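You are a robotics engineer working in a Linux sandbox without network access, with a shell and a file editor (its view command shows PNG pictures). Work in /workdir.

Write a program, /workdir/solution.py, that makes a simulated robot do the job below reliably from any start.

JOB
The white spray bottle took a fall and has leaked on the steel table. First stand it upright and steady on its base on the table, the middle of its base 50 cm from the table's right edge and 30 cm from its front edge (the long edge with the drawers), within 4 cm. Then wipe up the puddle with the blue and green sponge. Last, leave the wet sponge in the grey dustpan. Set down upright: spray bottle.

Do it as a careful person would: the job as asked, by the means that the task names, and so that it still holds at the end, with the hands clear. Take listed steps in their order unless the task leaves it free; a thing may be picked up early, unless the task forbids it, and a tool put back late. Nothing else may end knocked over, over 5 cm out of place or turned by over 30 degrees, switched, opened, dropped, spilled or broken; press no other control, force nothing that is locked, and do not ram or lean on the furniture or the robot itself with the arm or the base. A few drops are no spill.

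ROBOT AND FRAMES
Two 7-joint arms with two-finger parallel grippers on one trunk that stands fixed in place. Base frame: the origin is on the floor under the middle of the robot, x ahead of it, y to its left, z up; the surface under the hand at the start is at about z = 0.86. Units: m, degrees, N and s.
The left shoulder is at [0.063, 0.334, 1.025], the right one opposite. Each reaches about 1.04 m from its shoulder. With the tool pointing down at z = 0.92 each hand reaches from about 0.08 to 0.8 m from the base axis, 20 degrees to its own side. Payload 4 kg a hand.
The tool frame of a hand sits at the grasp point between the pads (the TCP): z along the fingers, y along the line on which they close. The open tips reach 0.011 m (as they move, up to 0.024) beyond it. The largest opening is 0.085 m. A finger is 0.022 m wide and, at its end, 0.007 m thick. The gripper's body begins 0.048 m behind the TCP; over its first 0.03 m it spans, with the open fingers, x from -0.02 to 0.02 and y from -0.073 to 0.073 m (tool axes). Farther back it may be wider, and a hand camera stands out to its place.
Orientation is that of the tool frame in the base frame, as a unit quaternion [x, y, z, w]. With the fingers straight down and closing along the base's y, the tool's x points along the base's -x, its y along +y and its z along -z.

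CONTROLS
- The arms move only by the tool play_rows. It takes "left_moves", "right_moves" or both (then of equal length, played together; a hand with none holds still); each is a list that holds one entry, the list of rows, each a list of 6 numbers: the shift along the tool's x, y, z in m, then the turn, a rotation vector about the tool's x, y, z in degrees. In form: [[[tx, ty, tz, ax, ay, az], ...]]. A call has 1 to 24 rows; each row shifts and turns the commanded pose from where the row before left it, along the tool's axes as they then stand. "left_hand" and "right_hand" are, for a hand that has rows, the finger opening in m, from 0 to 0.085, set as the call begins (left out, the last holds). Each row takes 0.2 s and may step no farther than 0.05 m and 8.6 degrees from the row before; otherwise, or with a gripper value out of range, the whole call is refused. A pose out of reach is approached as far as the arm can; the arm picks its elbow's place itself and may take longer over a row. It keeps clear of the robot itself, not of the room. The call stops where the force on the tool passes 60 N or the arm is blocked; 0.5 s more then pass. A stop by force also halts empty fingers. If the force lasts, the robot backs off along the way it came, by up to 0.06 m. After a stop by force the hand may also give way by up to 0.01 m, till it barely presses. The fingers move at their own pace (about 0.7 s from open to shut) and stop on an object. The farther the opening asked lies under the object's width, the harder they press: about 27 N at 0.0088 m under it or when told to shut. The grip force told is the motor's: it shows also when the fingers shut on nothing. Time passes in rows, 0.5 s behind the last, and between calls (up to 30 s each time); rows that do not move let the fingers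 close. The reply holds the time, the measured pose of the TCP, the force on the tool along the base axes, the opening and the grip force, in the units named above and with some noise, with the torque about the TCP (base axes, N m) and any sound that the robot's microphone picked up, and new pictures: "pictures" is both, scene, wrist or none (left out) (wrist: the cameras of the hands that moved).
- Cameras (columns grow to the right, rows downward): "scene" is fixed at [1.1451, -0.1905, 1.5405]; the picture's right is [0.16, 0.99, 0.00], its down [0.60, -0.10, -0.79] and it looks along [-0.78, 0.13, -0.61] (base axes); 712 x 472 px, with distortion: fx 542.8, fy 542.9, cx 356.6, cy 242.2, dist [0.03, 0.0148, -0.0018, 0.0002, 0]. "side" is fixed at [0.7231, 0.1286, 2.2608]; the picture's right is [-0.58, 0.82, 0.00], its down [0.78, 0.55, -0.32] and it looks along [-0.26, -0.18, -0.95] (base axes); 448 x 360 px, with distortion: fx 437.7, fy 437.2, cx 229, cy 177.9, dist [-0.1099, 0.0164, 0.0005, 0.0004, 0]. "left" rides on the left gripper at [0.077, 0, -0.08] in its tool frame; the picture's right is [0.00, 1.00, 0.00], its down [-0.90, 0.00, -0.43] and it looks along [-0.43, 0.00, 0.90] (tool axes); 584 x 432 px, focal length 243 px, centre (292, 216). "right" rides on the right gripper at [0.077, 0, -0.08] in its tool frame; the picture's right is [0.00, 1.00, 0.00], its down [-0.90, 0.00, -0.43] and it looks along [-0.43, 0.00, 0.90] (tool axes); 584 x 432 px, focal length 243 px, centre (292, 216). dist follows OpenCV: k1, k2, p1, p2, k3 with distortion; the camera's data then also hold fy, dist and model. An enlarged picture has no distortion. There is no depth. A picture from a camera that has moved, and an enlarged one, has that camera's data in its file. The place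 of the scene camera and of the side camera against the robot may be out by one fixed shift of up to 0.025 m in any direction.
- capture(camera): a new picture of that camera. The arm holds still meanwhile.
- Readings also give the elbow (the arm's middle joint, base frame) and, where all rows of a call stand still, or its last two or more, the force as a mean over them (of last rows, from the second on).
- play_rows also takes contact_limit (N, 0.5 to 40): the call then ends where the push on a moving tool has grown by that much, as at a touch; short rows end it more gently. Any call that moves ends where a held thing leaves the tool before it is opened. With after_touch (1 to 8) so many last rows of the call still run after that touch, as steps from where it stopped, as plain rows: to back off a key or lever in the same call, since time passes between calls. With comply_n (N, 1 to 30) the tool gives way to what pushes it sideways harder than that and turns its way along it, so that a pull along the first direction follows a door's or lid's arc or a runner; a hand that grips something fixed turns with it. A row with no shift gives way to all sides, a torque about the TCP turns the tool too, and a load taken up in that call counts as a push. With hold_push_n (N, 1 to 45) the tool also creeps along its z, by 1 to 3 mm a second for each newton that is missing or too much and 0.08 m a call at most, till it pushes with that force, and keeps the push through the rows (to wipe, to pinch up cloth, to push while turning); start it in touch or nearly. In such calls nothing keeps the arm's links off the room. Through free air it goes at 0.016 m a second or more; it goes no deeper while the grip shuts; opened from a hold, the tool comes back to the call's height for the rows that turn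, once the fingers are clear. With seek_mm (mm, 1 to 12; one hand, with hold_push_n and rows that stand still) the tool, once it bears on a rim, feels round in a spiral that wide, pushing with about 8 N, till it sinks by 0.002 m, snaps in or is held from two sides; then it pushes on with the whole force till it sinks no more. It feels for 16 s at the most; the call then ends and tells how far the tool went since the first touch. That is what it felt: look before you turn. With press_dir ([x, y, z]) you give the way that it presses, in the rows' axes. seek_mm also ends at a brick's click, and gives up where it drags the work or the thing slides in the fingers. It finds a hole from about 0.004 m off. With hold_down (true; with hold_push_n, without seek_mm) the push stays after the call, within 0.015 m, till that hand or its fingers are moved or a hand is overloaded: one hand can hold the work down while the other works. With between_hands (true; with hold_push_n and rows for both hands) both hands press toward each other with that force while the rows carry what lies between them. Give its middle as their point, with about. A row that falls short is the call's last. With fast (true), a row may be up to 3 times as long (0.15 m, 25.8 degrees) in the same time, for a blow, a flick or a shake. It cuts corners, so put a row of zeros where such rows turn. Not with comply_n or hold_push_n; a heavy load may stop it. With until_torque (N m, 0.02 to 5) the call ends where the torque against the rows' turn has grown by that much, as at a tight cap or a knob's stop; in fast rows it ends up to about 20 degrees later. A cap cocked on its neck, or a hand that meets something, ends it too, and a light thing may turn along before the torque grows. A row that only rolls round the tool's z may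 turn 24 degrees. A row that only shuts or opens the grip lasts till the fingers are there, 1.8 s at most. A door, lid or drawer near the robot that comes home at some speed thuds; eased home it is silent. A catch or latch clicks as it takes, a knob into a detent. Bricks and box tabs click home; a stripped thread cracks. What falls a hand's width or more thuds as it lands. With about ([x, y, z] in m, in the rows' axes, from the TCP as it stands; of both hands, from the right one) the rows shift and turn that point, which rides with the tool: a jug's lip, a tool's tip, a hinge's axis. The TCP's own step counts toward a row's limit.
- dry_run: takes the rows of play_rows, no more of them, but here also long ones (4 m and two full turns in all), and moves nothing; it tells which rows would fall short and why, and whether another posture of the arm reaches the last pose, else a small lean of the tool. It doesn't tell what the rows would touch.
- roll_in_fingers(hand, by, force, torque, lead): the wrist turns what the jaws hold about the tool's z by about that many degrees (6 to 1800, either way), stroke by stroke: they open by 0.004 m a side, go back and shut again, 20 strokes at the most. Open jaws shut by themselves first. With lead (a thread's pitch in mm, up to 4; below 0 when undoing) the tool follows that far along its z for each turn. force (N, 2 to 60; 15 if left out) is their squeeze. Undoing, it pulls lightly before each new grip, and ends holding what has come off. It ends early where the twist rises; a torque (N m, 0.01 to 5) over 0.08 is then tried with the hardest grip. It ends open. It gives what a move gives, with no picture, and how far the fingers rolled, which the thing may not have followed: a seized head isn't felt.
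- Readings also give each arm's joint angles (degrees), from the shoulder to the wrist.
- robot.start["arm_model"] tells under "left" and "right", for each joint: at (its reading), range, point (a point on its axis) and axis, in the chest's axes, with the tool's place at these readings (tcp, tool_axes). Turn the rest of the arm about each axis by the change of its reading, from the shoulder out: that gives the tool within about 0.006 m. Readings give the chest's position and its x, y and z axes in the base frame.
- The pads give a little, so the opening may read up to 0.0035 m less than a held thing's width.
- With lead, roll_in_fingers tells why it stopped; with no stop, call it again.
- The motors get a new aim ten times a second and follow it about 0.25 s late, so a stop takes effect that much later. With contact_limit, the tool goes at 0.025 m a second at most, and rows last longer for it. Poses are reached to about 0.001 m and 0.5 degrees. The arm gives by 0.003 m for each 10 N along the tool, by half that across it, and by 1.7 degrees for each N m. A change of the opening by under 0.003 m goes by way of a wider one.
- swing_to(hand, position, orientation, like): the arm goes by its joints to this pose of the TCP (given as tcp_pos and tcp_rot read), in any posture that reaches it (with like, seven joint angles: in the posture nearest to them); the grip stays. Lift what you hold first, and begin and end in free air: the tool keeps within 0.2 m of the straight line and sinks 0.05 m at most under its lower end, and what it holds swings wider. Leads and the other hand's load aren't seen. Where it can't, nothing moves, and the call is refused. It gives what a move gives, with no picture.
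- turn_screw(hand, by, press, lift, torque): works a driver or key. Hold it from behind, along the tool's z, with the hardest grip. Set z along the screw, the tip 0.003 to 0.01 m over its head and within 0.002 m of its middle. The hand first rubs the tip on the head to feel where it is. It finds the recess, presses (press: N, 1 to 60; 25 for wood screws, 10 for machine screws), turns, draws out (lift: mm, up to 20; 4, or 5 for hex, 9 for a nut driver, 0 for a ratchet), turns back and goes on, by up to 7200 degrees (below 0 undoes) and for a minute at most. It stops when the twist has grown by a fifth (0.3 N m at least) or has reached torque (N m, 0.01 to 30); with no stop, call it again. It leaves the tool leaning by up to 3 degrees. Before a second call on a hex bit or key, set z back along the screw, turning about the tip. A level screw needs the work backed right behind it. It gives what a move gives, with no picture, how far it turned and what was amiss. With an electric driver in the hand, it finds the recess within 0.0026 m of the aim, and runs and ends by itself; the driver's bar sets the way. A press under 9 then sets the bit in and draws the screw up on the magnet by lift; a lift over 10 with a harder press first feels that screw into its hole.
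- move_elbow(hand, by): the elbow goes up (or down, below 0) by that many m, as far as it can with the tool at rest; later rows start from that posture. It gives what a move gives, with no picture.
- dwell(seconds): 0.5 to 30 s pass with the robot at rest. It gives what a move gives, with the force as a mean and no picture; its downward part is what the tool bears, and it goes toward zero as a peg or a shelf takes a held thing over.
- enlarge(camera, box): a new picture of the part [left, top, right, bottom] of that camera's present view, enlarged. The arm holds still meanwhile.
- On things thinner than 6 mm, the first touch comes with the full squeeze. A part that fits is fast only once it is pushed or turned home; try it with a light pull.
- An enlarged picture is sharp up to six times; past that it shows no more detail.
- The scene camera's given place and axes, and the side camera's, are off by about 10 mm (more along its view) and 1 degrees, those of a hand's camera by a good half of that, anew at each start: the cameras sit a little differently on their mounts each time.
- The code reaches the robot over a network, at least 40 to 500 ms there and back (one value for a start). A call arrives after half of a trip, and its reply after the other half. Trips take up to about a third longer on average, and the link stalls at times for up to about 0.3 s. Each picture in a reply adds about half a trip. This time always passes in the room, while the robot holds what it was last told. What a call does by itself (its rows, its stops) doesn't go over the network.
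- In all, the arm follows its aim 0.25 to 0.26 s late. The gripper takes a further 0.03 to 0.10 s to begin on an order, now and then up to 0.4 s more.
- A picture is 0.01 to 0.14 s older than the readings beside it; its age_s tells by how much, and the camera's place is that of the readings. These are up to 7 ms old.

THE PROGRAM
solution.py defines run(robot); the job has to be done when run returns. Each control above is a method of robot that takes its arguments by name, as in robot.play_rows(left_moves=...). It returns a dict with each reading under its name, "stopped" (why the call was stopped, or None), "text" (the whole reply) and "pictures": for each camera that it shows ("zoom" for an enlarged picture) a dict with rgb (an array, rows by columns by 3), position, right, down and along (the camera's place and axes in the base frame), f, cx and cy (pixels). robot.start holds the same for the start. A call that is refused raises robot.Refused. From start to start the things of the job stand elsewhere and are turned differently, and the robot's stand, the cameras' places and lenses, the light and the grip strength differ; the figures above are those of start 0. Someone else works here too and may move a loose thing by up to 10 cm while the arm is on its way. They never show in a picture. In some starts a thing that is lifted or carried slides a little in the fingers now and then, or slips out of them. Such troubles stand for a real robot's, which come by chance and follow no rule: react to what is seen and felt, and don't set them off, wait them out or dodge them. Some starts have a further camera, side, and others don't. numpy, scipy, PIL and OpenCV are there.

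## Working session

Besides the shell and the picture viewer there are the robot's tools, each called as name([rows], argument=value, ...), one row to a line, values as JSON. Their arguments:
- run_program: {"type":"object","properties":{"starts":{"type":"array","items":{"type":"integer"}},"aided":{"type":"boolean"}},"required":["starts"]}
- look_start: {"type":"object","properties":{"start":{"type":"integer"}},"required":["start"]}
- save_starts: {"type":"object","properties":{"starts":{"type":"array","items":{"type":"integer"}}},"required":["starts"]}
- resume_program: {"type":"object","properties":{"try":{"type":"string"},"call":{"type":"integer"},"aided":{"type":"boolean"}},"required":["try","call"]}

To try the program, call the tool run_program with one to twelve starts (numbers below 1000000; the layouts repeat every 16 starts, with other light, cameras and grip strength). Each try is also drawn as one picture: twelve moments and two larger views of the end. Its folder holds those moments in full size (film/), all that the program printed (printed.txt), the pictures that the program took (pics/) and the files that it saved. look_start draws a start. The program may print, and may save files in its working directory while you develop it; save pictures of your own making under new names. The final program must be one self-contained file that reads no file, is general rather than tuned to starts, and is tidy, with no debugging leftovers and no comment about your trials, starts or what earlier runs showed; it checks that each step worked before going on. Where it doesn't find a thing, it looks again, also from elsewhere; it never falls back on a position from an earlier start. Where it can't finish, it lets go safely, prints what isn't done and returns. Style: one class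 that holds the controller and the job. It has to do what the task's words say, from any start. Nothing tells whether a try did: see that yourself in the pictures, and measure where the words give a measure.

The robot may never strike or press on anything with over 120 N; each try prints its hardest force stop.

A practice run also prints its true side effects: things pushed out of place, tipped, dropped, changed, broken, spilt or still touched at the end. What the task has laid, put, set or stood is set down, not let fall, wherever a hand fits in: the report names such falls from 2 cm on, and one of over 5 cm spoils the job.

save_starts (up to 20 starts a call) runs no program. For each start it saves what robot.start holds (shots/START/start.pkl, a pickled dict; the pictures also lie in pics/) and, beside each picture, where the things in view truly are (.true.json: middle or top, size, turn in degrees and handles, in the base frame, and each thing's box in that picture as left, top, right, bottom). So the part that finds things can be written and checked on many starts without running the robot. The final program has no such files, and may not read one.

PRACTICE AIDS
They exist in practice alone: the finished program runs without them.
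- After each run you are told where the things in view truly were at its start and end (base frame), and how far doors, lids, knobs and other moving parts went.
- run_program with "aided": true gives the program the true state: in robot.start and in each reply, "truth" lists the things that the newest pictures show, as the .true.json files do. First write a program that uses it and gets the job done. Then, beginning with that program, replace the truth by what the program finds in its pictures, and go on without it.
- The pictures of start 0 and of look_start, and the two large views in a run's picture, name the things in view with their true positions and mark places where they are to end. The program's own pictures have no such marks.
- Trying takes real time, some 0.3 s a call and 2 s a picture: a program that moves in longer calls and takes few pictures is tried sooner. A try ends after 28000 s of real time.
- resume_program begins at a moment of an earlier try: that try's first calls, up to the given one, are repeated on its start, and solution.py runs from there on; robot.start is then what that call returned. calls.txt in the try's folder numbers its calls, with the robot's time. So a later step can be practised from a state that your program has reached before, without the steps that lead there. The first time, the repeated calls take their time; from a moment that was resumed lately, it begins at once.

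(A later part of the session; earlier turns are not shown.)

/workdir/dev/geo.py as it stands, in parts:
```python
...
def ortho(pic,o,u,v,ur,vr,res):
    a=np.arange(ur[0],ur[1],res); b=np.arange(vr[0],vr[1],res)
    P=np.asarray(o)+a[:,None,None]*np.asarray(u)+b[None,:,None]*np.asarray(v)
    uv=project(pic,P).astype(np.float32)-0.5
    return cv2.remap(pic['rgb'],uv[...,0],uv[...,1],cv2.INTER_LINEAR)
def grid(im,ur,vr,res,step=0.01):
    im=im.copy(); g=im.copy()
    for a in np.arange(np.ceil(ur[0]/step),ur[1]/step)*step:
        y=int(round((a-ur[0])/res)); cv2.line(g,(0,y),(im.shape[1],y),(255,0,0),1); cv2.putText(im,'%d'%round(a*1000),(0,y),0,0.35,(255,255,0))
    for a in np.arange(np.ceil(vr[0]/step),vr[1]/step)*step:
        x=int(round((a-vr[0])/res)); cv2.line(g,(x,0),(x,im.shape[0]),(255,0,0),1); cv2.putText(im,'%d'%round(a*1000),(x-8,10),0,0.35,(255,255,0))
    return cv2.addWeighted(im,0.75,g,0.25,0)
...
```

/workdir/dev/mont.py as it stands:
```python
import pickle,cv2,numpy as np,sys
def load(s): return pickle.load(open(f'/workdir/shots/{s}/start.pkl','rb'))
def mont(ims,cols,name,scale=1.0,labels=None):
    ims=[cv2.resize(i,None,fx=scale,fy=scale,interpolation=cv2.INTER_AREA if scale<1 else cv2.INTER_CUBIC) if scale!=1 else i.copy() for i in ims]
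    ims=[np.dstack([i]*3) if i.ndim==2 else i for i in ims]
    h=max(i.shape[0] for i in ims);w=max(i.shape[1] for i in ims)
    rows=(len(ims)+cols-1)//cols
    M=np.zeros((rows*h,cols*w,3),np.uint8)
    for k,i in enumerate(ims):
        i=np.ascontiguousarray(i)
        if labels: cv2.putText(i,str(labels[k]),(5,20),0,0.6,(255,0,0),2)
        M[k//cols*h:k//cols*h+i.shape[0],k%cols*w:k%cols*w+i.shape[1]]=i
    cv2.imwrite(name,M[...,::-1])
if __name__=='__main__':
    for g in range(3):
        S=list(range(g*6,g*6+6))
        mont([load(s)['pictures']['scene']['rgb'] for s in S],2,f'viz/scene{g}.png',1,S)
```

View /workdir/viz/a.png

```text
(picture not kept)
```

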